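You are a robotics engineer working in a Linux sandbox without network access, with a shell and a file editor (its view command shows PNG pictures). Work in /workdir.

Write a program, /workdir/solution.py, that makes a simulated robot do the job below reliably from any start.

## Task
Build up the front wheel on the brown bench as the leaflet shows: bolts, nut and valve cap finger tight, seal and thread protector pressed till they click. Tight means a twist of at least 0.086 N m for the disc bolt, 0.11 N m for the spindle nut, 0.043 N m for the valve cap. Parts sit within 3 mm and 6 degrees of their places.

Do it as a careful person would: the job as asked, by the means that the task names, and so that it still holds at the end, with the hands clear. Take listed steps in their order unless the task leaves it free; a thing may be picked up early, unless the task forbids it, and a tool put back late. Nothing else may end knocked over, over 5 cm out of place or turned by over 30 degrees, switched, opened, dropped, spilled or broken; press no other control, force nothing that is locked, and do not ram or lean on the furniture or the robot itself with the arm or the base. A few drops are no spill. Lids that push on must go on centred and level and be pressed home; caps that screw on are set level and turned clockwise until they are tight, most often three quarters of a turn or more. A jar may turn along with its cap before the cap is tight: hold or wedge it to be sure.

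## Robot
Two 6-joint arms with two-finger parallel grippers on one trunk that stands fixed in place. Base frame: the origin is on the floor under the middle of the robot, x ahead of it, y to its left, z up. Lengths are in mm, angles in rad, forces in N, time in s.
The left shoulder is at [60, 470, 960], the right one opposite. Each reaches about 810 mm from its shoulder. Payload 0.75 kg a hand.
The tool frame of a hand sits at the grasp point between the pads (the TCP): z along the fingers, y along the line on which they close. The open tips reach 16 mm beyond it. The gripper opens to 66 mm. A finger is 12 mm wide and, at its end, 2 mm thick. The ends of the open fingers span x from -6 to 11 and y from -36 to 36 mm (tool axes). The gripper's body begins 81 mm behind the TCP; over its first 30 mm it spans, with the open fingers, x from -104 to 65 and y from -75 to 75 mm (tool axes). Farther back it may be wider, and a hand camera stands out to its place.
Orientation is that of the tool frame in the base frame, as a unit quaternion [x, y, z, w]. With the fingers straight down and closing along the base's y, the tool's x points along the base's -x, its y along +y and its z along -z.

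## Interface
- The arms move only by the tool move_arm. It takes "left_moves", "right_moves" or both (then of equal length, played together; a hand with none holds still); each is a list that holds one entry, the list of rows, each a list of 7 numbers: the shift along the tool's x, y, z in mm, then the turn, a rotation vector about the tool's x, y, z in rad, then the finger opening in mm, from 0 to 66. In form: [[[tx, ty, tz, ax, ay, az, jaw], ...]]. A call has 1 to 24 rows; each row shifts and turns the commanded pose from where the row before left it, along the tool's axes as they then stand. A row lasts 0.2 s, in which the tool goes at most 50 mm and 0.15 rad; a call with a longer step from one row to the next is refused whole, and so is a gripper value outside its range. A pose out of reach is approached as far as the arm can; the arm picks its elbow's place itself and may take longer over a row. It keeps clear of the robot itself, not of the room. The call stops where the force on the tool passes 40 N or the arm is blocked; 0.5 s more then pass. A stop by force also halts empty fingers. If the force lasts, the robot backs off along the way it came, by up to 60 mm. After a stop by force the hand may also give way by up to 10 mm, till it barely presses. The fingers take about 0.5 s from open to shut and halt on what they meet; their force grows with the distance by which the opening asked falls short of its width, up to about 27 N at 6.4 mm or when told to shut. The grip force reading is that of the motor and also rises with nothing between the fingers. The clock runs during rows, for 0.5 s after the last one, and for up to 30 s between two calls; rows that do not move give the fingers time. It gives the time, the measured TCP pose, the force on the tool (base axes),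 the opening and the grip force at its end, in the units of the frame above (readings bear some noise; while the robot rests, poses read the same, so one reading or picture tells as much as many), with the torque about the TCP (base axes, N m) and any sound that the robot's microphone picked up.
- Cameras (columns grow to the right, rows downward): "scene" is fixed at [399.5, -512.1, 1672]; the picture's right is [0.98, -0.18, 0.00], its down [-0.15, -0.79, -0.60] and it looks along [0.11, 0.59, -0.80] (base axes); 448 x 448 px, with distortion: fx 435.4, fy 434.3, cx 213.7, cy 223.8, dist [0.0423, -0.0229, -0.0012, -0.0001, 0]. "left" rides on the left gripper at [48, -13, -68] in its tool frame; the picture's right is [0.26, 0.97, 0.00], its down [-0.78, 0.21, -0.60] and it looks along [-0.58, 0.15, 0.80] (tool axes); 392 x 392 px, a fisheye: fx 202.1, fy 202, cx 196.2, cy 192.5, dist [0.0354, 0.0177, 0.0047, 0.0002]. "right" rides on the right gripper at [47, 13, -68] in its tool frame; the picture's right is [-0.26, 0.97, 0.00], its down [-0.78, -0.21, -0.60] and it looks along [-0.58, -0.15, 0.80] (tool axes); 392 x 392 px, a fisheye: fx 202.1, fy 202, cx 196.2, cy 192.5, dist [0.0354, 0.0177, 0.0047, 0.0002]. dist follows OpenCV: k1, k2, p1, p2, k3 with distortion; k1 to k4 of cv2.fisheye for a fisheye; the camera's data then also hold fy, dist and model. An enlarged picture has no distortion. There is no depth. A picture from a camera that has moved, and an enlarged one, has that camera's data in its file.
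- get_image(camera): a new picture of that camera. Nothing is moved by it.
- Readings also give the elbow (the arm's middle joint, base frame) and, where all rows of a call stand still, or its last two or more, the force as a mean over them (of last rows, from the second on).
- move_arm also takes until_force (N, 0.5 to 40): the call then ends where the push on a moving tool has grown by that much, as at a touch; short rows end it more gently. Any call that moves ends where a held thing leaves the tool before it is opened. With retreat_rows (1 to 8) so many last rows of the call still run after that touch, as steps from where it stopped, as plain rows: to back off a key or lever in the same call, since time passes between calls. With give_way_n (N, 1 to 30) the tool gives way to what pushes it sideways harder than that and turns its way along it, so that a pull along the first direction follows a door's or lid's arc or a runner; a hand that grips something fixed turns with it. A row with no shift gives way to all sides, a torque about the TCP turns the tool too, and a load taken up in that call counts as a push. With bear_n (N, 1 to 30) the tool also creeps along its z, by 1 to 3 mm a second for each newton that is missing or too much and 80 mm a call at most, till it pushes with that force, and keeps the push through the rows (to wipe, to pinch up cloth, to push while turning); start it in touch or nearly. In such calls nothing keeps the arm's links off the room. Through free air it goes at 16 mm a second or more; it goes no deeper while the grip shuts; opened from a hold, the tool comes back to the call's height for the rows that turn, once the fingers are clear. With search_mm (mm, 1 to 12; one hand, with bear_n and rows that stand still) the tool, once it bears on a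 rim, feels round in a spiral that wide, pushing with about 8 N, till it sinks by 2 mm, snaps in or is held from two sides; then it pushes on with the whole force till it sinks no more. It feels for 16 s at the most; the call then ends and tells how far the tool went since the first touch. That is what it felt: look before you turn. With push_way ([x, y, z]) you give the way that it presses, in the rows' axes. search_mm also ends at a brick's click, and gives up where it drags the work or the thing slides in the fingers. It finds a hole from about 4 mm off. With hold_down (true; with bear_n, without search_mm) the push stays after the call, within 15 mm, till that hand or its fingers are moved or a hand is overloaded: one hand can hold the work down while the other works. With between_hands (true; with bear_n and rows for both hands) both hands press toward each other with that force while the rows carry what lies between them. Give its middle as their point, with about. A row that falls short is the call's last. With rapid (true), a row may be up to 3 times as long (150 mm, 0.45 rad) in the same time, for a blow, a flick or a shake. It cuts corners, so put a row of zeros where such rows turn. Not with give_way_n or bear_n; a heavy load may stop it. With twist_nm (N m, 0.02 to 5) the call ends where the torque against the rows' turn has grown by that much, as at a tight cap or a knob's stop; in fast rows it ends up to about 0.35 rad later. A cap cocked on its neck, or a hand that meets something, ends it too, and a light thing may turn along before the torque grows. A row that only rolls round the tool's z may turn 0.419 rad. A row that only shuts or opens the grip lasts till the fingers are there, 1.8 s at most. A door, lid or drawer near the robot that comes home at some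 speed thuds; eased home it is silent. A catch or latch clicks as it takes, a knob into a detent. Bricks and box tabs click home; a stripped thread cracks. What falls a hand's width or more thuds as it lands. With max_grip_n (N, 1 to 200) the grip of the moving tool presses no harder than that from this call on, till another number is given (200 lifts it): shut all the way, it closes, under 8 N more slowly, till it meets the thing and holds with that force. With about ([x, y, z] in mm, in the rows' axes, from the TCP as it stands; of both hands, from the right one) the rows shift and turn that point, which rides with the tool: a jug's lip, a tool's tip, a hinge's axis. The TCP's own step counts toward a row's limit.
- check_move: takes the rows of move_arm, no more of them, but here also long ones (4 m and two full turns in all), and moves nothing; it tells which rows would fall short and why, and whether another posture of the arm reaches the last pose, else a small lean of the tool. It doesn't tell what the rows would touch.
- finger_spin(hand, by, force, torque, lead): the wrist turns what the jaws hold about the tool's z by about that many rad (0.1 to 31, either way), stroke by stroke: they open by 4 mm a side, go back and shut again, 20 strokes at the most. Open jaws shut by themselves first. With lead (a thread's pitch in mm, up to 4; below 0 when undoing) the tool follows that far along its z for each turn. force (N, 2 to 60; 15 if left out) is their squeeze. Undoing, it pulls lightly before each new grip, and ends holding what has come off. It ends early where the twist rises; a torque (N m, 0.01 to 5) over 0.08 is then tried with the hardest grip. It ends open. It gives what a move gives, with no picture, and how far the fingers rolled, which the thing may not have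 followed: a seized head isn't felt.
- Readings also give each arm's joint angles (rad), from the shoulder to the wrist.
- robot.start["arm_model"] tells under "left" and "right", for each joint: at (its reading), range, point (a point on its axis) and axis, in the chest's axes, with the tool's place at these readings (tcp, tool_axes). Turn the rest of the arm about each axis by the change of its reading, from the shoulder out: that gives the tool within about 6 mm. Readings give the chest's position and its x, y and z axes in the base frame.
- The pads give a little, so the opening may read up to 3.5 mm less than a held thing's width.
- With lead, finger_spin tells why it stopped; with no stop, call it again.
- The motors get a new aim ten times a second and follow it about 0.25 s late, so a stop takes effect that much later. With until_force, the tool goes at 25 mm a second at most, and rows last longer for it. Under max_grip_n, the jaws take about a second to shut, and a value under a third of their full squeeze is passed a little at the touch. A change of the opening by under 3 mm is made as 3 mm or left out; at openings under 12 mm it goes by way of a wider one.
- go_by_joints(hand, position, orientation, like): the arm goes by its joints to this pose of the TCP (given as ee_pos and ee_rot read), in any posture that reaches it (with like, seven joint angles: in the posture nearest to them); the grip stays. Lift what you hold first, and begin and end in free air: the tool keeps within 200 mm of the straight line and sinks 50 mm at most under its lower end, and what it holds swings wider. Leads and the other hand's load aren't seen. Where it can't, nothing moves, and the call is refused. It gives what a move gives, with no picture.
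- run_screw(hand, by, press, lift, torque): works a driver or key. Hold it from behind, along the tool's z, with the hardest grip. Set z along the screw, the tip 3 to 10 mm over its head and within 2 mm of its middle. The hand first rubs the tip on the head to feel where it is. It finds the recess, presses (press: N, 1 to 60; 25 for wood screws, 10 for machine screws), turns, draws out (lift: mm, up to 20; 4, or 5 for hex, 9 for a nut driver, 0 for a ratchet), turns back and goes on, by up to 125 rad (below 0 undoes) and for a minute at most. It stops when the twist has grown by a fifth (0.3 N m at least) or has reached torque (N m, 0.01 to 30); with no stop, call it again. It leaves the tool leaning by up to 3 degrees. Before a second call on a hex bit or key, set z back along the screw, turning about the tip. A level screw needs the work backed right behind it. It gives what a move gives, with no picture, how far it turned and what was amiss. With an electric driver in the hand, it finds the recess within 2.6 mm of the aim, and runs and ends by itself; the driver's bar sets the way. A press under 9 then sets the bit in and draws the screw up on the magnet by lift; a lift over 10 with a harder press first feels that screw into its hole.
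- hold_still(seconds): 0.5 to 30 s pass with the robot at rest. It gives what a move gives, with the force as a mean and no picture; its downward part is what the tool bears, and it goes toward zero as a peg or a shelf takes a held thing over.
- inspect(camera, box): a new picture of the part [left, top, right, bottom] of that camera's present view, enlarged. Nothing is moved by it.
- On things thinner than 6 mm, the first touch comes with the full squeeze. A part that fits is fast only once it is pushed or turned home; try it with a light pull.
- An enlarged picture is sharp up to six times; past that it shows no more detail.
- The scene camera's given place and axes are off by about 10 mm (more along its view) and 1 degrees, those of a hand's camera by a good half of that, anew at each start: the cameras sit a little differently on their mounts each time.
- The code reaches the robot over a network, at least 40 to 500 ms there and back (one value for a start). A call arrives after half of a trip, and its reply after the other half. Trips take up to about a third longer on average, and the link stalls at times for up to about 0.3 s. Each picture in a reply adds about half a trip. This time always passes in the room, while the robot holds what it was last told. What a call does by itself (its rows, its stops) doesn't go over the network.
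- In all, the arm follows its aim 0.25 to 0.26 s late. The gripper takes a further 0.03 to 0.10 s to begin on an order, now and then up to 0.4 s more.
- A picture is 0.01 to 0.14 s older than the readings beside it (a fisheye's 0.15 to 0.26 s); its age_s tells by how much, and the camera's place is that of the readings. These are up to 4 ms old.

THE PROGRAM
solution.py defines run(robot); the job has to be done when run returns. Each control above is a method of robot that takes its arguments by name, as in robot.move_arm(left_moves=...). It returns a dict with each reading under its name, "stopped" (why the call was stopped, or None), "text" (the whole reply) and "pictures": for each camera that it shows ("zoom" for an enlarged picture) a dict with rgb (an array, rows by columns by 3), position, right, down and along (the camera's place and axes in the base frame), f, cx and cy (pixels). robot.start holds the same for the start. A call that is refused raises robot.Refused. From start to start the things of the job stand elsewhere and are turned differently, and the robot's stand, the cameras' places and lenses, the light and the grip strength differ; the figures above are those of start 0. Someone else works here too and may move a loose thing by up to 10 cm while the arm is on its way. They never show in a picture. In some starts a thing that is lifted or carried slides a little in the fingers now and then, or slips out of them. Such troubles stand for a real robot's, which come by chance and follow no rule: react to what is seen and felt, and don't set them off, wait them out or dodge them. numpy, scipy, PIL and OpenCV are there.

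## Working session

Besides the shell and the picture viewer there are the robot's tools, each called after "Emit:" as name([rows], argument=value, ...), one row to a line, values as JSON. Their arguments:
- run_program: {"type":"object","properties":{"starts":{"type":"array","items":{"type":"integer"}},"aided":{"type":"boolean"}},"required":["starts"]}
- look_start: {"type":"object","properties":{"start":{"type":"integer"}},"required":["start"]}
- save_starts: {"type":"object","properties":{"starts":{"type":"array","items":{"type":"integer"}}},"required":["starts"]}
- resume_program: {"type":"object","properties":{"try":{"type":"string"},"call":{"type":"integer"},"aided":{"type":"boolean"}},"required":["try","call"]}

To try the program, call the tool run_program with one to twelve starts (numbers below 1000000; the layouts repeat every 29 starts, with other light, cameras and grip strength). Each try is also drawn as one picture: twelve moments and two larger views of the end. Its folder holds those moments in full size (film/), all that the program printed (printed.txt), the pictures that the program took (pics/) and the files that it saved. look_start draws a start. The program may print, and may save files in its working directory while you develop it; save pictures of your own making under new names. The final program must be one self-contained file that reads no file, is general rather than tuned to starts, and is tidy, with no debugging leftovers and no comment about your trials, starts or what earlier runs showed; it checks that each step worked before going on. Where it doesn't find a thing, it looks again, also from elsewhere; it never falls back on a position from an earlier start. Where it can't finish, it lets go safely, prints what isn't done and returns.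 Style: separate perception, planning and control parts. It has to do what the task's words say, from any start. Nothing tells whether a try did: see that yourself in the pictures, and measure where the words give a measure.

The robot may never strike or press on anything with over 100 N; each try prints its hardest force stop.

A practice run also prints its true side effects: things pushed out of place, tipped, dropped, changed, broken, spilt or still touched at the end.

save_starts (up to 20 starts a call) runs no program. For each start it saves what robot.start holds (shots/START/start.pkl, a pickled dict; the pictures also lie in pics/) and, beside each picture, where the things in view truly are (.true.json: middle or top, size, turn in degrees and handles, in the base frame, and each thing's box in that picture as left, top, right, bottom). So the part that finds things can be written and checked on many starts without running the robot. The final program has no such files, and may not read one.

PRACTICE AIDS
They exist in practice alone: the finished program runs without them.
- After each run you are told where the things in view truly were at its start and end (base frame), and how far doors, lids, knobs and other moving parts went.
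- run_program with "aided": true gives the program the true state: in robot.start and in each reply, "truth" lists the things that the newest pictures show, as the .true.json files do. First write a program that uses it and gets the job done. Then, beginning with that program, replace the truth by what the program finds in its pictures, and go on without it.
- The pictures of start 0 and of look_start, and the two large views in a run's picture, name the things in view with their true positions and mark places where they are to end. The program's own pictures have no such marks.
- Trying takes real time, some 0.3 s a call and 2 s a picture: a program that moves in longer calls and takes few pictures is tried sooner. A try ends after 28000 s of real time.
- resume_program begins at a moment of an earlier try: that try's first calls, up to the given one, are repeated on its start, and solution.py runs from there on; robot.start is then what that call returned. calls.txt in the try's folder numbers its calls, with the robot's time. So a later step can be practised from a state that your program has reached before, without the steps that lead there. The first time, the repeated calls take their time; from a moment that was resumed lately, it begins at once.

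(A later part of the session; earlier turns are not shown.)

```bash
cd /workdir; sed -n 470,651p src/f_plan.py; grep -n "def check_height" -A32 src/e_sight.py; grep -n "def find_leaning_head" -A28 src/e_sight.py; grep -n "THREADS\|^class Thread" -A6 src/c_wshapes.py | head -60; grep -n "^SEATS" -A4 src/*.py; grep -n "Kind(" src/c_wshapes.py
```

```text
            for planner, leans in self.users:
                if merit > best[0]:
                    grasp = planner.grasp(self.kind, spot + self.height * UP, leans, turn, ignore)
                    merit = min(merit, grasp.merit)
            if merit > best[0] and not self.forgives(spot + self.height * UP, turn, ignore):
                merit -= 20
            best = max(best, (merit, turn), key=lambda option: option[0])
        return best

    def forgives(self, place, turn, ignore):
        """Whether the grips are still there if the part ends up a little farther off and turned."""
        turns = [None] if turn is None else [turn - 8 * DEG, turn + 8 * DEG]
        return all(planner.grasp(self.kind, place + 6 * level(planner.bearing_of(place)), leans, turn,
                                 ignore).tool is not None
                   for (planner, leans), turn in product(self.users, turns))


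@dataclass
class Relay:
    """A lying part that the giver has to lay down such that one of the takers can stand it up."""
    kind: Kind
    hold: np.ndarray
    giver: Planner
    takers: list

    def rate(self, spot, least=-np.inf):
        """The merit of the poorer grip there, if it can pass the least, and the best turn."""
        best = least, None
        for turn in np.arange(24) * 15 * DEG:
            part = Part(self.kind, lying_pose(self.kind, spot, turn))
            merit = self.giver.best_grasp([(part.pose @ inverse(self.hold), 0)], 40, ()).merit
            if merit > best[0]:
                merit = min(merit, max(0, *(taker.lying_grasp(part, LYING[self.kind].leans).merit
                                            for taker in self.takers)))
            best = max(best, (merit, turn), key=lambda option: option[0])
        return best


def handover_spot(room, handovers):
    """The free place on the bench that suits all these handovers best, or None."""
    best = -np.inf, None
    for x, y in product(np.arange(-295, -90, 15), np.arange(-440, -60, 15)):
        spot, merit = np.array([room.hub[0] + x, room.hub[1] + y, BENCH]), np.inf
        if room.is_free(spot):
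            for handover in handovers:
                merit = min(merit, handover.rate(spot, least=best[0])[0])
            best = max(best, (merit, spot), key=lambda option: option[0])
    return best[1]


DISC_PAD = np.array([3.4, 0.0, 6.0])     # the point of the hand that holds the disc's inner ring
DISC_ROLL = 25 * DEG
DISC_WEIGHT = 6.0


def ring_grip(window, side, lean, roll):
    """One finger in the disc's middle and one in a window; the roll keeps the disc from sagging.

    Fingers that lean far are set a little ahead and higher, to clear the spoke behind them.
    """
    place, yaw = 41.2 * level(window) - DISC_THICKNESS / 2 * UP, window + side * np.pi / 2
    tool = hand_pose(place, yaw, lean, DISC_PAD)
    return shifted(turned(tool, from_rotvec(-roll * level(window + np.pi / 2)), place),
                   max(0, lean - 35 * DEG) * (17 * level(yaw) + 8 * UP))


def rest_points(disc):
    """Points on the bars of the rest, given the pose of the disc on it."""
    bars = [*product(range(-70, 71, 4), (-54, -48, -42, 42, 48, 54)),
            *product((-6, 0, 6), range(-40, 41, 4))]
    return apply(disc, [(x, y, z) for (x, y), z in product(bars, (-4, -10))])


def disc_burden(linkage, disc, tool):
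    """By how many N m the arm and the held disc ask more of the shoulder than it surely lifts."""
    q = linkage.joints(tool)
    lever = (disc[:3, 3] - linkage.shoulder) @ level(q[0]) / 1000
    return linkage.weight_torques(q)[0] + DISC_WEIGHT * lever - 12.7


def drawn_nearer(linkage, disc, relief):
    """The disc's pose so much nearer that it eases the shoulder by these N m."""
    return shifted(disc, -42 * relief * level(heading(disc[:3, 3] - linkage.shoulder)))


def disc_marks(hub, disc, goal):
    """The poses in which the disc's way bends: it goes up, level, low across the wheel and down."""
    start, end = (np.array([*at[:2], np.interp(length((at - hub)[:2]), [150, 400], [960, 925])])
                  for at in (disc[:3, 3], goal[:3, 3]))
    return [disc, pose(disc[:3, :3], start), upright(disc, start), pose(goal[:3, :3], end), goal]


def disc_route(hub, grip, start, goal, step):
    """The tool's poses that carry the disc, a step apart where they lead across."""
    marks = [disc @ grip for disc in disc_marks(hub, start @ inverse(grip), goal @ inverse(grip))]
    route = []
    for a, b in zip(marks, marks[1:]):
        span = max(length((b - a)[:3, 3] * [1, 1, 1.7]), 200 * length(twist_between(a, b)[3:]))
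        route += poses_between(a, b, int(span / step) + 1)
    return route


def disc_takes(planner, disc, rest, failed):
    """Gives the cost, window, side and lean of each grip that the arm can take on the disc."""
    hub = planner.room.hub
    snags = np.vstack([rest, post_points(hub, 6, SPIGOT, SPINDLE_TOP),
                       *(apply(pose(at=hub), ring(r, 0).edges[:, :3]) for r in (20, 30, 40, 50))])
    for window, side, lean in product(np.arange(22.5, 360, 45) * DEG, (1, -1),
                                      np.arange(10, 46, 5) * DEG):
        take = disc @ ring_grip(window, side, lean, DISC_ROLL)
        gap = planner.clearance(take, 33, ("bench", "disc", "hub", "spokes"))
        if planner.reaches(take, 0.7) and gap > -6:
            yield (sum(max(0, 1 - finger_gap(take, opening, snags)) for opening in (0, 8, 16, 27))
                   + 2 * max(0, BENCH - 2 - apply(take, hand_points(33))[:, 2].min())
                   + 4 * sum(length((take - disc)[:3, 3] - place) < 15 for place in failed)
                   + max(0, 8 - gap) + np.interp(lean / DEG, [10, 35, 45], [0, 2, 8])
                   + 13 * max(0, disc_burden(planner.linkage, disc, take))
                   + planner.strain(take), window, side, lean)


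@lru_cache(maxsize=None)
def disc_release(side, lean, roll):
    """The tool's pose, from the hub, for letting the disc go, and how far off centre that is."""
    spindle = post_points((0, 0), 6, SPIGOT - FLANGE, SPINDLE_TOP - FLANGE)
    tool = ring_grip(0, side, lean, roll)
    tool = shifted(tool, (SPIGOT + 1.5 - FLANGE - apply(tool, hand_points(25))[:, 2].min()) * UP)
    for off, angle in product(range(0, 19, 2), np.arange(16) * np.pi / 8):
        if finger_gap(shifted(tool, off * level(angle)), 31, spindle) > 2.5:
            return shifted(tool, off * level(angle)), off
    return tool, np.inf


def plan_disc(planner, disc, rest, failed):
    """The tool's pose in the disc's frame for taking it, and its pose for letting go on the hub.

    There the hand may lean more and roll less, which tilts the disc.
    """
    hub, best = planner.room.hub, (np.inf, None)
    tilts = list(product(np.array([0, 5, 10, 15]) * DEG, np.array([3, 7, 11, 15]) * DEG))
    for risk, window, side, lean in sorted(disc_takes(planner, disc, rest, failed)):
        grip = ring_grip(window, side, lean, DISC_ROLL)
        for quarter, (more, less) in product(np.arange(4) * np.pi / 2, tilts):
            give, off = disc_release(side, lean + more, DISC_ROLL - less)
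            give = pose(rot_z(quarter + window), hub) @ give
            over = shifted(give, 55 * UP)
            cost = risk + off / 6 + 10 * more + 7 * less + planner.strain(over)
            if cost < best[0] and planner.reaches(over, 0.8):
                route = disc_route(hub, grip, disc @ grip, over, 70)
                elbow = min(planner.linkage.joints(tool)[2] for tool in route)
                cost += np.interp(elbow, [0.6, 0.9, 1.15], [10, 2, 0])
                if cost < best[0] and all(planner.reaches(tool, 0.6) for tool in route):
                    best = cost, (grip, give)
                    plan_disc.note = (round(window / DEG), side, round(lean / DEG), round(more / DEG), round(less / DEG), off, float(round(risk, 1)), float(round(elbow, 2)))  # say(
    return best[1]


def disc_lift(planner, disc, grip):
    """The way in which the disc is to be lifted: straight up, or away from what is beside it."""
    def merit(way):
        shifts = np.array([way / 2, *(way + z * UP for z in (0, 25, 50, 75))])
        lifted = shifted(disc, way)
        gaps = planner.room.gap(rim + shifts[:, None], ("bench", "hub", "spokes"))
        return (gaps.min(1).clip(max=[5, 15, 15, 15, 15]).sum() - length(way) / 100
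                - 100 * max(0, disc_burden(planner.linkage, lifted, lifted @ grip) - 0.2))

    rim = apply(disc, ring(110, 0, count=32).edges[:, :3])
    asides = [0] + [r * level(a) for r, a in product((25, 50), np.arange(8) * np.pi / 4)
                    if length((disc[:3, 3] - planner.room.hub)[:2]) > 200]
    return max((40 * UP + aside for aside in asides), key=merit)


def spoke_grip(planner):
    """The tool's pose, in the frame of the disc on the hub, that holds one of its near spokes."""
    seat, depth, grips = pose(at=planner.room.hub + DISC_THICKNESS * UP), 11, []
    for spoke, lean in product(np.array([135, 180]) * DEG, np.arange(10, 36, 5) * DEG):
        radius = 68.5 - (depth * np.tan(lean + 20 * DEG) - 10 * np.cos(lean)) / 2
        grip = hand_pose(radius * level(spoke) - depth * UP, spoke + np.pi, lean)
        if planner.reaches(shifted(seat @ grip, 30 * UP)):
            grips.append((planner.strain(seat @ grip) + abs(lean - 20 * DEG), grip))
    return min(grips, key=lambda option: option[0])[1]


308:    def check_height(self, part, low, high):
309-        """Finds how high on its axis a part sits that has been set on the wheel."""
310-        kind, heights, axis = part.kind, np.arange(low, high, 0.5), part.place * [1, 1, 0]
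311-        picture = self.look_between_fingers(axis + (heights.mean() + kind.height / 2) * UP,
312-                                            0.6 * max(kind.width, kind.height + high - low) + 8)
313-        shape = (kind.shape + kind.underside).above(min(SPIGOT - low, kind.height - 1)
314-                                                    if kind is not BOLT else 15)
315-        if kind not in (BOLT, CAP, PROTECTOR):
316-            shape += solid(6, kind.height, SPINDLE_TOP - heights.mean())
317-        if high + kind.height < SPIGOT:
318-            picture.keep(apply(pose(at=axis), ring(18.5, SPIGOT).edges[:, :3]))
319-        turns = np.arange(-6, 6) * 5 * DEG if kind.flats else [0]
320-        guesses = [pose(rot_z(a), axis + z * UP) for a, z in product(turns, heights)]
321-        fit = search_shape(picture, shape, guesses, 0.5, SEATED, tries=8)
322-        top, eye = apply(fit.pose, kind.height * UP), picture.camera[:3, 3]
323-        z = eye[2] - (eye - top)[2] * length((eye - axis)[:2]) / length((eye - top)[:2])
324-        if kind is BEARING:     # it is seen steeply, and its size in the picture tells more
325-            z = top[2]
326-        say("height", kind.name, z - kind.height, fit.pose[:3, 3] - axis, heading(fit.pose[:3, 0]) / DEG, fit.support, fit.in_view)
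327-        seen = fit.good({BOLT: 0.68, SEAL: 0.45}.get(kind, 0.58), 0.2)
328-        if seen:
329-            part.pose = pose(at=axis + (z - kind.height) * UP)
330-        return seen
331-
332-    def find_leaning_head(self, bolt):
333-        """The middle of the head of a bolt that leans with its foot in its hole, or None."""
334-        foot = bolt.place * [1, 1, 0] + (FLANGE - 1) * UP
335-        picture = self.look(foot + 15 * UP, 32)
336-        guesses = [pose(from_rotvec(tilt * DEG * level(way * DEG)) @ rot_z(turn * DEG), foot)
337-                   for tilt, way, turn in product((12, 24, 36), range(0, 360, 15), range(0, 60, 12))]
338-        fit = search_shape(picture, BOLT.shape + hexagon_ridges(12, 15.3, 24), guesses, 3,
339-                           [1, 1, 1, 0.1, 0.1, 0.1], tries=12)
340-        say("leaning", fit.pose[:3, 3] - foot, fit.pose[:3, 2], fit.support, fit.in_view)
332:    def find_leaning_head(self, bolt):
333-        """The middle of the head of a bolt that leans with its foot in its hole, or None."""
334-        foot = bolt.place * [1, 1, 0] + (FLANGE - 1) * UP
335-        picture = self.look(foot + 15 * UP, 32)
336-        guesses = [pose(from_rotvec(tilt * DEG * level(way * DEG)) @ rot_z(turn * DEG), foot)
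337-                   for tilt, way, turn in product((12, 24, 36), range(0, 360, 15), range(0, 60, 12))]
338-        fit = search_shape(picture, BOLT.shape + hexagon_ridges(12, 15.3, 24), guesses, 3,
339-                           [1, 1, 1, 0.1, 0.1, 0.1], tries=12)
340-        say("leaning", fit.pose[:3, 3] - foot, fit.pose[:3, 2], fit.support, fit.in_view)
341-        head = apply(fit.pose, 19.5 * UP)
342-        return head if fit.good(0.65) else None
343-
344-    def check_disc(self, guesses, reach):
345-        """The pose of the disc's upper face near one of the guesses, or None."""
346-        picture = self.look(guesses[0][:3, 3], 100)
347-        fit = search_shape(picture, DISC_SHAPE, guesses, reach, [5, 5, 5, 0.1, 0.1, 0.1], tries=12)
348-        fit = fit_shape(picture, DISC_SHAPE, fit.pose, [5, 5, 5, 0.1, 0.1, 0.1])
349-        return fit.pose if fit.good(0.6, 0.25) else None
350-
351-    def find_disc_on_hub(self, wheel):
352-        """The pose of the disc round the spindle, level or tipped off the spigot, or None."""
353-        seat = wheel @ pose(at=DISC_THICKNESS * UP)
354-        offsets = [r * level(a) for r, count in ((0, 1), (8, 6), (16, 12))
355-                   for a in np.arange(count) * 2 * np.pi / count]
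356-        guesses = [seat @ pose(from_rotvec(tip * DEG * np.cross(UP, unit(offset))) @ rot_z(a * DEG),
357-                               offset + 3 * length(unit(offset)) * UP)
358-                   for offset, tip, a in product(offsets, (0, 3, 6), range(-16, 17, 4))
359-                   if offset.any() or not tip]
360-        disc = self.check_disc(guesses, 5)
65:class Thread:
66-    catch: float            # height of the part's underside where the thread takes it
67-    pitch: float
68-    toe: float              # height on the part at which the fingers end when they turn it
69-    pinch: float            # opening asked: the fingers slip at two to three times the twist needed
70-
71-
72:THREADS = {BOLT: Thread(862, 1.25, 15.8, 4), NUT: Thread(894, 1.25, 2.8, 15),
73-           CAP: Thread(871, 0.8, 4.5, 7)}
74-
75-
76-@dataclass(frozen=True)
77-class Signs:
78-    """What gives a kind of part away on the bench."""
src/c_wshapes.py:60:SEATS = {TUBE: 790, BEARING: 850, SEAL: 862, BOLT: 854.5, COLLAR: 862, WASHER: 884, NUT: 886.7,
src/c_wshapes.py-61-         CAP: 868.8, PROTECTOR: 900}
src/c_wshapes.py-62-
src/c_wshapes.py-63-
src/c_wshapes.py-64-@dataclass(frozen=True)
41:TUBE = Kind("distance tube", ring(9.5, 60) + ring(6.8, 60) + wall(9.35, 0, 60) + ring(9.4, 0),
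43:BEARING = Kind("ball bearing", ring(6.1, 12) + ring(9.5, 12) + ring(15.5, 12) + ring(17.8, 12),
45:SEAL = Kind("dust seal", ring(17.4, 7.8) + ring(11.7, 7.8) + ring(18.3, 7.2) + ring(18.3, 1)
47:BOLT = Kind("disc bolt", hexagon(12, 24) + ring(8.3, 15.3) + solid(6.5, 15.3, 24),
50:COLLAR = Kind("short collar", ring(10.1, 21.5) + ring(6.4, 21.5) + wall(10.5, 0, 21.5)
52:WASHER = Kind("washer", ring(13, 2.5) + ring(6.4, 2.5), 26, 2.5, -4)
53:NUT = Kind("spindle nut", hexagon(19, 10) + ring(6.2, 10), 19, 10, 1.8, flats=True,
55:CAP = Kind("valve cap", ring(4, 15.2) + wall(6, 0, 13.2) + ring(6, 0), 12, 15.2, 4)
56:PROTECTOR = Kind("thread protector", ring(6, 16) + wall(9.6, 0, 12.9) + ring(9.6, 0), 19.2, 16, 4)
57:STEM = Kind("valve", ring(3, 15) + wall(3.8, 0, 14.2), 7.6, 15, 0)
```

```bash
cd /workdir; ls runs | tail -20; tail -50 runs/067_start141/printed.txt | cut -c1-200; cat dev/t66.py | head -60; cat dev/main.py | head -70
```

```text
064_start87
064_start90
064_start93
064_start96
064_start97
064_start99
065_start116
065_start117
065_start118
065_start120
065_start121
065_start123
065_start124
065_start126
065_start127
065_start141
065_start142
065_start144
066_start120
067_start141
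None
ALL DONE
import sys; sys.path.insert(0,'/workdir/dev')
from rig import *
def revive(robot,run,n):
    shop=state(run);robot.n=n
    for h in shop.hands: h.planner.blocked=[]
    a=shop.left.arm;a.read(robot.hold_still(seconds=.5));a.jaw=a.width;a.rest();return shop
@guarded
def run(robot):
    st=start_no()
    if st==120:
        shop=revive(robot,'065_start120',688);step=DiscStep(shop);step.place=shop.left.arm.at();shop.room.posts.pop('disc')
        shop.clear_hands();t=carry_out(shop,step.fit)
    elif st==141:
        shop=revive(robot,'065_start141',862);f=Fitter(shop);mouth=apply(shop.room.wheel,BOLT_HOLES[0]+DISC_THICKNESS*UP)
        stroke=min(f.planner.bolt_strokes(mouth),key=lambda s:abs(s.lean-10*DEG));shop.mount(0,shop.part(BOLT),stroke,mouth-7.5*UP)
        shop.left.withdraw();f.stand_up(*shop.mounted[0]);say('H',f.see_height(shop.mounted[0][0],10));t=None
    else:
        shop=Workshop(robot);S=leaflet(shop)
        for i in (0,1,14 if st==121 else 13):
            t=carry_out(shop,S[i][1])
            if t: raise t
            checkpoint(shop,i)
    print(t);shop.clear_hands();[h.park() for h in shop.hands];print('ALL DONE')
import sys; sys.path.insert(0,'/workdir/dev')
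from rig import *
@guarded
def run(robot):
    shop=Workshop(robot);S=leaflet(shop)
    for i,(n,f) in enumerate(S):
        t=carry_out(shop,f)
        if t: raise t
        checkpoint(shop,i)
    shop.clear_hands();[h.park() for h in shop.hands];print('ALL DONE')
```

```bash
cd /workdir; cat dev/mock.py; for r in runs/065_*; do echo $r; grep -h "TROUBLE\|Not done" $r/printed.txt | cut -c1-160; done
```

```text
# whole program against a perfect arm and eye
from rig import *
import types
out=[]
def _say(*a,loud=False):
    if a[0] in('TROUBLE','relay'): out.append('['+' '.join(str(round(x,1) if isinstance(x,float) else x) for x in a)+']')
core.say=_say
class A(Arm):
    def __init__(s,side,cal,pl):
        s.side,s.calibration,s.planner,s.linkage=side,cal,pl,pl.linkage;s.jaw,s.load,s.weight,s.sounds,s.lag,s.width=66,(),0.,[],np.zeros(6),66
        s.joints=s.linkage.joints(hand_pose(s.linkage.shoulder+[290,0,40],0,.17));s.force=s.torque=np.zeros(3);s.rest()
    def aim_for(s,q,point=None): return s.linkage.tool(q)
    def send(s,aims,**o):
        s.aim=aims[-1];s.joints=s.linkage.joints(s.aim);s.sounds.append('snap')
        p=s.hand.part;s.width=max(s.jaw,(p.kind.width if not p.kind.squeeze else 31) if p else 25 if s.jaw==0 else 0)
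    def travel(s,tool,step=35.):
        path=s.planner.route(s.goal,tool,max(s.jaw,s.width),s.load,step)
        g=min(s.planner.clearance(t,s.width,('bench','hub','valve',*[k for k in s.planner.room.posts if not isinstance(k,str)],'disc')) for t in path)
        if g<5: out.append(f'<gap {g:.0f}>')
        s.follow(path)
    def command(s,aim): s.aim=aim;s.joints=s.linkage.joints(aim);return True
    def wait(s,t=0): pass
class E:
    def look(s,*a): pass
    def check_part(s,part,*a,**k): return True
    def find_parts(s,*a): return []
    def check_held(s,k,hold): return hold
    def check_height(s,part,low,high): part.pose=pose(at=[*part.place[:2],SEATS[part.kind]]);return True
    def check_disc(s,g,r): return g[0]
    def find_disc_on_hub(s,w): return w@pose(at=3.5*UP)
_take,_put,_lay=Hand.take,Hand.put,Hand.lay
def take(s,p,l=None): _take(s,p,l);out.append(f'{s.arm.side[0].upper()}{s.lean/DEG:.0f}')
Hand.take=take;Hand.put=lambda s,*a:(_put(s,*a),out.append('>'));Hand.lay=lambda s,*a:(_lay(s,*a),out.append('_'))
Workshop.watch_wheel=lambda s:s.use(s.left);Fitter.screw=lambda s,p,st:s.arm.rise(920)
LIE={10:(467,-252,4),16:(461,-211,-44),17:(416,-213,-142),25:(351,-120,27)}
def make(st):
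    room,hub,parts=true_room(st);w=Workshop.__new__(Workshop);w.room=room;room.posts={};room.note_wheel(room.wheel);w.parts=parts;w.lost=set();w.mounted={}
    w.calibration=Calibration(LINK);w.hands=[]
    for s in LINK: a=A(s,w.calibration,Planner(LINK[s],room));a.hand=Hand(a,E());w.hands.append(a.hand)
    w.left,w.right=w.hands
    t=[t for n,t in things(st) if t['name'].endswith('brake disc')][0];w.disc=pose(rot_z(wrap(t['yaw']*DEG,np.pi/2)),[*t['centre'][:2],DISC_REST])
    if st in LIE:
        x,y,yaw=LIE[st];min(parts,key=lambda p:length(p.place[:2]-(x,y))).pose=lying_pose(BOLT,(x,y),(yaw-90)*DEG)
    w.note_parts();return w
if __name__=='__main__':
  for st in map(int,sys.argv[1:]):
    w=make(st);out.clear();t0=time.process_time()
    for n,f in leaflet(w)[2:]:
        out.append(' '+n.split()[-1][:3]+':')
        try: f()
        except Trouble as e: out.append('!!'+str(e));break
    print(st,''.join(out),round(time.process_time()-t0),flush=True)
runs/065_start116
runs/065_start117
runs/065_start118
runs/065_start120
runs/065_start121
runs/065_start123
runs/065_start124
runs/065_start126
runs/065_start127
runs/065_start141
runs/065_start142
runs/065_start144
```

```bash
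cd /workdir; ls runs/067_start141 runs/065_start141 | head -40; for r in runs/065_*; do echo $r; tail -1 $r/printed.txt | cut -c1-150; grep -h "TROUBLE" $r/*.txt $r/*.log 2>/dev/null | cut -c1-160; done
```

```text
runs/065_start141:
calls.txt
film
film.png
log.pkl
pics
printed.txt
said.txt
solution.py
state_277.pkl
state_341.pkl
state_564.pkl
state_641.pkl
state_752.pkl
state_98.pkl

runs/067_start141:
calls.txt
film
film.png
log.pkl
pics
printed.txt
said.txt
solution.py
runs/065_start116
[3133 5406s] call:15 < send:71 < follow:126 < move:132 < relax:209 < withdraw:178 < clear_hands:169 < recover:178 < carry_out:29 < run:8 RuntimeError(
[2662 4600s] TROUBLE the thread protector isn't to be seen in its place @see_height<check_seat<click_home<fit_protector
[3053 5268s] TROUBLE the thread protector isn't to be seen in its place @see_height<check_seat<click_home<fit_protector
[3129 5406s] TROUBLE time cap @call<send<follow<travel
[3130 5406s] TROUBLE time cap @call<send<follow<move
[3131 5406s] TROUBLE time cap @call<send<follow<move
[3132 5406s] TROUBLE time cap @call<send<follow<move
[3133 5406s] TROUBLE time cap @call<send<follow<move
runs/065_start117
ALL DONE
[1171 1776s] TROUBLE the disc bolt isn't where it was @see<take<fetch<fetch
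[1667 2734s] TROUBLE the left arm can't take a pose that the step needs @follow<take<fetch<fetch
runs/065_start118
ALL DONE
[968 1550s] TROUBLE the disc bolt isn't where it was @see<take<fetch<fetch
runs/065_start120
[878 1347s] seek_disc:160 < fit:321 < carry_out:30 < run:8 Missing("the brake disc isn't to be seen")
[374 462s] TROUBLE the ball bearing isn't in the fingers @check_grip<take<fetch<fetch
[443 557s] TROUBLE the ball bearing isn't in the fingers @check_grip<take<fetch<fetch
[688 921s] TROUBLE the brake disc isn't in the fingers @check_grip<carry<set_down<bring
[878 1347s] TROUBLE the brake disc isn't to be seen @seek_disc<fit
runs/065_start121
[2144 3496s] bear_with:146 < travel:156 < hover:57 < take:87 < ferry:251 < fetch:215 < fetch:28 < bring:23 < fit_protector:180 < carry_out:30 < run:8 
[532 642s] TROUBLE the brake disc isn't in the fingers @check_grip<carry<set_down<bring
[2038 3296s] TROUBLE the left arm was stopped in row 7 (left hand): the force on the tool passed its limit at 45 N (the readings are from after the stop); the c
[2056 3330s] TROUBLE the left arm was stopped in row 7 (left hand): the force on the tool passed its limit at 45 N (the readings are from after the stop); the c
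[2074 3363s] TROUBLE the left arm was stopped in row 7 (left hand): the force on the tool passed its limit at 42 N (the readings are from after the stop); the c
[2091 3396s] TROUBLE the left arm was stopped in row 7 (left hand): the force on the tool passed its limit at 45 N (the readings are from after the stop); the c
[2109 3430s] TROUBLE the left arm was stopped in row 7 (left hand): the force on the tool passed its limit at 46 N (the readings are from after the stop); the c
[2127 3463s] TROUBLE the left arm was stopped in row 7 (left hand): the force on the tool passed its limit at 42 N (the readings are from after the stop); the c
[2144 3496s] TROUBLE the left arm was stopped in row 7 (left hand): the force on the tool passed its limit at 40 N (the readings are from after the stop); the c
runs/065_start123
[2296 3715s] bear_with:146 < settle:183 < take:96 < ferry:251 < fetch:215 < fetch:28 < fit_cap:295 < carry_out:30 < run:8 Trouble('the left arm was ou
[1692 2757s] TROUBLE the short collar isn't in the fingers @check_grip<take<fetch<fetch
[2050 3333s] TROUBLE the valve cap isn't where it was @see<take<fetch<fetch
[2129 3444s] TROUBLE the right arm was out of reach @bear_with<settle<take<ferry
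[2162 3502s] TROUBLE the left arm was out of reach @bear_with<settle<take<ferry
[2197 3556s] TROUBLE the left arm was out of reach @bear_with<settle<take<ferry
[2229 3608s] TROUBLE the left arm was out of reach @bear_with<settle<take<ferry
[2262 3659s] TROUBLE the left arm was out of reach @bear_with<settle<take<ferry
[2296 3715s] TROUBLE the left arm was out of reach @bear_with<settle<take<ferry
runs/065_start124
ALL DONE
[460 603s] TROUBLE the distance tube isn't in the fingers @check_grip<take<ferry<fetch
runs/065_start126
ALL DONE
runs/065_start127
ALL DONE
[382 475s] TROUBLE the ball bearing isn't in the fingers @check_grip<take<fetch<fetch
[541 697s] TROUBLE the dust seal isn't where it was @see<take<fetch<fetch
runs/065_start141
[2845 5401s] call:15 < send:71 < follow:126 < move:132 < relax:209 < withdraw:178 < clear_hands:169 < recover:178 < carry_out:29 < run:8 RuntimeError(
[359 587s] TROUBLE the ball bearing isn't in the fingers @check_grip<take<ferry<fetch
[863 1436s] TROUBLE the disc bolt isn't to be seen in its place @screw<fit_bolt
[1273 2260s] TROUBLE the disc bolt isn't to be seen in its place @screw<fit_bolt
[1668 3050s] TROUBLE the disc bolt isn't to be seen in its place @screw<fit_bolt
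[2063 3840s] TROUBLE the disc bolt isn't to be seen in its place @screw<fit_bolt
[2457 4624s] TROUBLE the disc bolt isn't to be seen in its place @screw<fit_bolt
[2844 5401s] TROUBLE time cap @call<command<approach<settle
[2845 5401s] TROUBLE time cap @call<send<follow<move
runs/065_start142
ALL DONE
[650 838s] TROUBLE the short collar isn't where it was @see<take<ferry<ferry_to_stand
runs/065_start144
ALL DONE
```

```bash
cd /workdir; cat runs/067_start141/said.txt | cut -c1-200; grep -n "" runs/065_start141/said.txt | awk -F'[][ ]' '$2>=780 && $2<=870' | cut -c1-200; echo; for r in runs/065_*; do grep -h "height disc bolt" $r/said.txt | awk '{printf "%s ", $6}' | cut -c1-300; echo; done
```

```text
[871 1449s] leaning [-0.44 -0.43 -0.16] [-0.64  0.01  0.77] 0.70 1.00
[877 1460s] stand 0.00 [1.19 0.49 4.43]
[879 1464s]   wiggle 0.00 [-1.14  0.67  1.62]
[880 1467s]   wiggle 0.00 [ 0.25 -1.58  2.66]
[881 1469s]   wiggle 0.00 [0.89 0.06 2.8 ]
[886 1476s] height disc bolt 853.90 [  1.14  -0.83 851.63] 18.09 0.94 1.00 []
[886 1476s] H -0.60
[894 1489s] end; cpu 1
107:[783 1307s] put short collar [ 0.9  -0.42 -0.97]
108:[800 1333s] took disc bolt 11.00
109:[804 1340s] hold disc bolt 11.00 [-0.09 -0.23  0.01 -0.21  0.17  0.2 ]
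110:[810 1350s] put disc bolt [ 0.12  1.19 -0.67]
111:[827 1380s] took disc bolt 11.00
112:[828 1383s] fetched disc bolt 10.27
113:[830 1384s] hold disc bolt 11.00 [-0.32  0.08 -0.07 -0.06 -0.41  0.37]
114:[833 1391s] hold disc bolt 11.00 [-1.48 -0.41 -0.3   0.11  1.45  2.18]
115:[837 1398s] face 1.73
116:[843 1405s] try [ 0. -0. -0.] [-0.54 -0.17 -1.  ] 2.73
117:[847 1410s] hold disc bolt 11.00 [-0.58 -0.42 -0.36  0.12 -4.35 -2.31]
118:[847 1410s] in [-0.53 -0.64 -4.08] 5.81
119:[851 1418s] stroke 10.00 -11.46 -77.46 None
120:[855 1425s] height disc bolt 859.86 [  0.1   -0.46 859.8 ] -28.94 0.25 1.00 []
121:[858 1429s] missed 3.80 [ 1.12 -4.17  1.74]
122:[862 1435s] missed 3.40 [ 1.23 -2.67  0.38]
123:[863 1436s] TROUBLE the disc bolt isn't to be seen in its place @screw<fit_bolt

861.97 860.29 858.80 856.99 855.58 854.51 854.47 854.45 862.04 860.77 859.34 857.70 856.39 854.93 854.53 854.70 861.99 860.54 859.72 857.92 856.46 855.61 854.22 854.47 854.40 861.62 860.19 858.69 857.15 855.23 854.21 854.50 853.92 

861.01 859.87 858.62 857.40 856.12 855.23 854.01 853.51 853.66 861.73 859.97 858.61 857.02 855.56 854.02 854.05 853.92 861.61 860.26 859.11 858.03 856.33 855.31 854.18 854.12 854.05 861.42 860.03 858.82 857.53 856.40 855.28 854.04 854.08 853.54 

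862.18 860.70 859.02 857.56 855.99 854.86 855.03 854.86 861.72 860.45 859.37 858.04 856.52 855.69 854.04 854.11 854.11 861.58 859.99 858.72 857.48 856.44 854.98 853.91 854.02 853.63 861.16 859.74 858.93 857.44 856.14 854.87 853.91 853.40 853.51 


861.80 859.87 858.45 856.92 855.02 854.20 854.17 854.28 861.39 860.63 859.60 858.43 856.78 855.85 854.38 854.25 854.36 861.50 860.31 859.32 857.69 856.61 855.46 853.86 854.08 854.34 861.33 859.74 858.75 857.42 856.12 854.97 853.47 853.90 853.83 

861.29 859.85 858.38 857.29 855.77 854.68 853.53 853.67 853.25 861.53 860.24 858.66 857.66 856.33 854.96 853.91 853.77 853.58 862.44 861.22 859.50 858.47 856.95 856.44 855.06 855.06 854.97 861.29 859.64 858.82 857.33 855.87 854.62 853.28 853.41 853.43 

861.28 859.78 858.55 857.42 855.99 855.10 853.86 853.64 854.20 861.13 859.88 858.48 857.72 856.26 854.82 853.93 853.22 853.75 861.47 860.60 859.25 857.99 857.00 855.41 854.06 854.46 854.19 861.45 860.54 859.25 858.10 856.51 855.47 854.40 854.66 854.37 

861.74 860.20 858.43 856.76 855.07 854.59 854.62 861.67 859.32 857.51 855.75 853.98 854.06 853.69 861.81 860.33 859.02 857.82 856.44 855.42 854.11 854.07 854.42 861.51 860.24 858.78 857.39 855.72 854.61 854.03 854.28 

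861.74 860.39 858.89 857.01 855.56 854.45 854.63 854.72 862.16 861.31 860.29 859.46 858.30 857.15 856.28 855.25 854.94 854.71 862.52 860.84 858.60 857.48 856.21 855.07 854.88 855.01 861.38 860.24 858.85 857.75 856.66 855.34 854.31 854.22 854.22 

859.86 860.31 859.48 860.59 858.12 859.06 

860.95 860.12 858.54 857.06 855.80 854.96 853.84 853.61 853.74 861.56 860.09 858.84 857.16 856.31 855.00 854.18 853.89 853.80 861.46 860.02 859.15 857.60 856.44 855.18 854.24 854.24 853.58 861.48 860.08 859.18 857.58 856.55 855.32 853.86 854.24 853.93 

861.37 859.64 857.81 856.56 854.72 853.80 853.84 854.08 861.40 860.01 858.08 856.40 854.46 853.92 853.83 861.05 859.42 858.03 856.37 854.24 853.48 853.42 853.38 861.09 859.68 858.44 856.97 856.02 854.60 853.41 853.28 853.61 
```

```bash
cd /workdir; nproc; for r in runs/065_* runs/064_*; do echo $r; grep -h "] disc \[" $r/said.txt | cut -d' ' -f3- ; grep -h -c "] try " $r/said.txt; done 2>/dev/null | cut -c1-100 | paste -sd' ' | sed 's/runs\//\n/g' | sed 's/disc //g; s/  */ /g'
```

```text
2

065_start116 [-8.89 -3.68 4.5 2.19 -4.86 3.12] [ 0.19 -0.94 -0. -0.02 -0.05 -0.2 ] [-0.3 -0.37 -0. -0.05 -0.02 -0.11] 16 
065_start117 [ -3.37 -11.19 4.19 5.94 -1.56 -3.24] [ 0.37 1.08 0. 0.26 -0.06 -0.02] [ 0.97 -0.07 -0. 0.16 -0.03 -0.53] [ 0.87 -0.08 -0. 0.22 -0.09 -0.35] [ 0.82 -0.44 -0. 0.24 -0.09 -0.2 ] 22 
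065_start118 [-5.46 -7.92 4.22 4.81 -3.05 -1.48] [ 0.48 0.75 0. 0.13 -0. -0.44] [ 0.95 -0.13 0. 0.17 0.03 -0.23] [ 0.4 -0.01 0. 0.14 0.03 -0.35] 12 
065_start120 4 
065_start121 [ 3.03 4.61 4.68 -4.38 2.89 -2.59] [-0.61 -0.82 -0. -0.03 0.02 1.29] [ 0.89 -0.17 -0. 0.02 -0.02 0.8 ] [ 0.38 0.07 -0. 0.02 0.05 0.38] 14 
065_start123 [ 0. 7.45 4.06 -5.11 0.03 0.05] [ 0.52 -0.72 -0. 0.07 0.04 0.7 ] [ 0.71 -0.2 -0. 0.09 -0.02 0.02] 14 
065_start124 [ 0.99 7.37 4.02 -5.26 1.11 1.22] [ 0.26 -0.96 -0. 0.17 0.02 -0.03] [ 0.29 -0.86 -0. 0.14 0.06 -0.18] [ 0.5 -0.73 -0. 0.13 0.04 -0.44] [ 0.71 -0.3 -0. 0.13 0.01 -0.41] 19 
065_start126 [ 0.18 9.09 4.48 -5.38 0.3 -4.97] [-1. -0.61 -0. -0.01 -0. 0.3 ] [-0.05 -0.57 -0. 0.01 0.04 -0.47] 30 
065_start127 [-0.73 0.1 -0. 0.23 -0.02 -1.16] [ 0.54 -0.89 0. 0.26 -0.03 -0.26] [ 0.09 -0.7 0. 0.23 -0.02 -0.02] 20 
065_start141 [ 0.27 3.5 3.78 -4.37 0.87 -0.71] [ 0.7 -0.66 -0. 0.14 -0.01 -0.22] [ 0.79 -0.72 -0. 0.2 -0.01 -0.2 ] [ 0.59 -0.63 -0. 0.13 -0.02 -0.15] 4 
065_start142 [ 2.78 7.19 4.03 -4.81 2.08 0.7 ] [ 0.41 -0.9 -0. 0.17 0.04 -0.37] [ 0.77 -0.76 -0. 0.13 0.04 -0.55] [ 0.19 -0.4 -0. 0.12 0.04 -0.01] 17 
065_start144 [-0.17 17.17 3.76 -6.21 0.11 -0.55] [ 0.23 -0.76 -0. 0.06 0.02 1.48] [ 0.23 0.51 0. 0.07 -0.01 0.55] 17 
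064_start104 [-13.85 -3.24 4.16 1.48 -6.04 3.29] [-1.02 -3.57 3.55 4.52 -0.78 -0.09] [ 0.12 0.99 0. 0.1 0.12 -0.33] [0.89 0.02 0. 0.11 0.08 0.7 ] [-0.2 0.34 0. 0.11 0.15 0. ] 24 
064_start106 [ 2.89 10.82 4.16 -5.51 1.92 1.16] [-0.58 -0.86 0. 0.11 0.05 0.94] [-0.36 -0.72 0. 0.07 0.07 0.43] [ 0.91 -0.4 0. 0.05 0.01 0.11] 19 
064_start108 [-1.04 3.25 3.96 -4.35 -0.84 1.44] [0.79 0.24 0. 0.08 0.03 0.69] [ 0.97 -0.09 0. 0.06 0. 1.12] [-0.56 -0.93 -0. 0.03 0.03 0.21] [ 0.98 -0.37 -0. 0.05 -0.02 0.18] 16 
064_start109 [ 0.78 7.96 4.28 -5.36 0.77 0.46] [ 0.34 -0.97 0. 0.1 0.03 0.02] [ 0.18 -0.86 0. 0.04 0.03 0.53] [ 0.79 -0.75 0. 0.07 0.02 0.02] [ 0.8 -0.75 0. 0.06 -0. 0.05] 15 
064_start111 [-2.41 10.83 3.78 -5.51 -1.33 -4.04] [-0.66 -0.57 0. 0.1 0.08 1.05] [ 0.29 -0.66 0. 0.07 0.02 0.62] [ 0.53 -0.43 0. 0.08 0.09 1.03] [-0.46 0.66 0. 0.09 0.06 -0. ] 17 
064_start115 [-0.65 15.51 4.16 -6.08 -0.05 -1.46] [ 0.23 -0.68 -0. 0.04 -0.02 1.64] [-0.69 0.71 0. 0.11 -0.01 0.12] [ 0.74 -0.52 -0. 0.11 -0.02 0.7 ] [0.37 0.36 0. 0.1 0.01 0.6 ] 8 
064_start87 [-7.39 -1.73 4.3 1.12 -5.3 4.77] [ 0.12 -0.71 -0. 0.06 0.01 -0.51] [ 1.06 -0.85 0. 0.06 0.05 -0.55] [-0.94 0.5 -0. 0.02 0.01 -0.18] [ 0.2 -0.6 -0. 0.06 0.05 -0.1 ] 3 
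064_start90 [-2.46 9.41 4.37 -5.35 -1.32 -6.55] [-0.51 -0.24 -0. 0. 0. 0.32] 26 
064_start93 [ 1.76 4.66 4.13 -4.4 1.9 0.15] [ 0.53 -0.66 0. 0.17 0. -0.17] [ 0.53 -0.83 0. 0.16 0.01 0.11] [ 0.7 -0.75 0. 0.21 0.02 0.04] 17 
064_start96 [-3.68 -6.67 4.77 4.81 -2.07 -3.93] [0.37 0.87 0. 0.01 0.02 0.07] [0.48 0.61 0. 0.02 0.02 0.32] 14 
064_start97 [ 5.69 9.39 4.37 -4.71 3.09 -2.42] [-0.52 -0.87 -0. 0.05 0.04 0.79] [ 0.13 -0.54 -0. 0.08 0.04 -0.05] 6 
064_start99 [ 3.17 3.89 3.86 -3.33 3.58 8.51] [0.06 0.4 0. 0.1 0.02 0.55] 20
```

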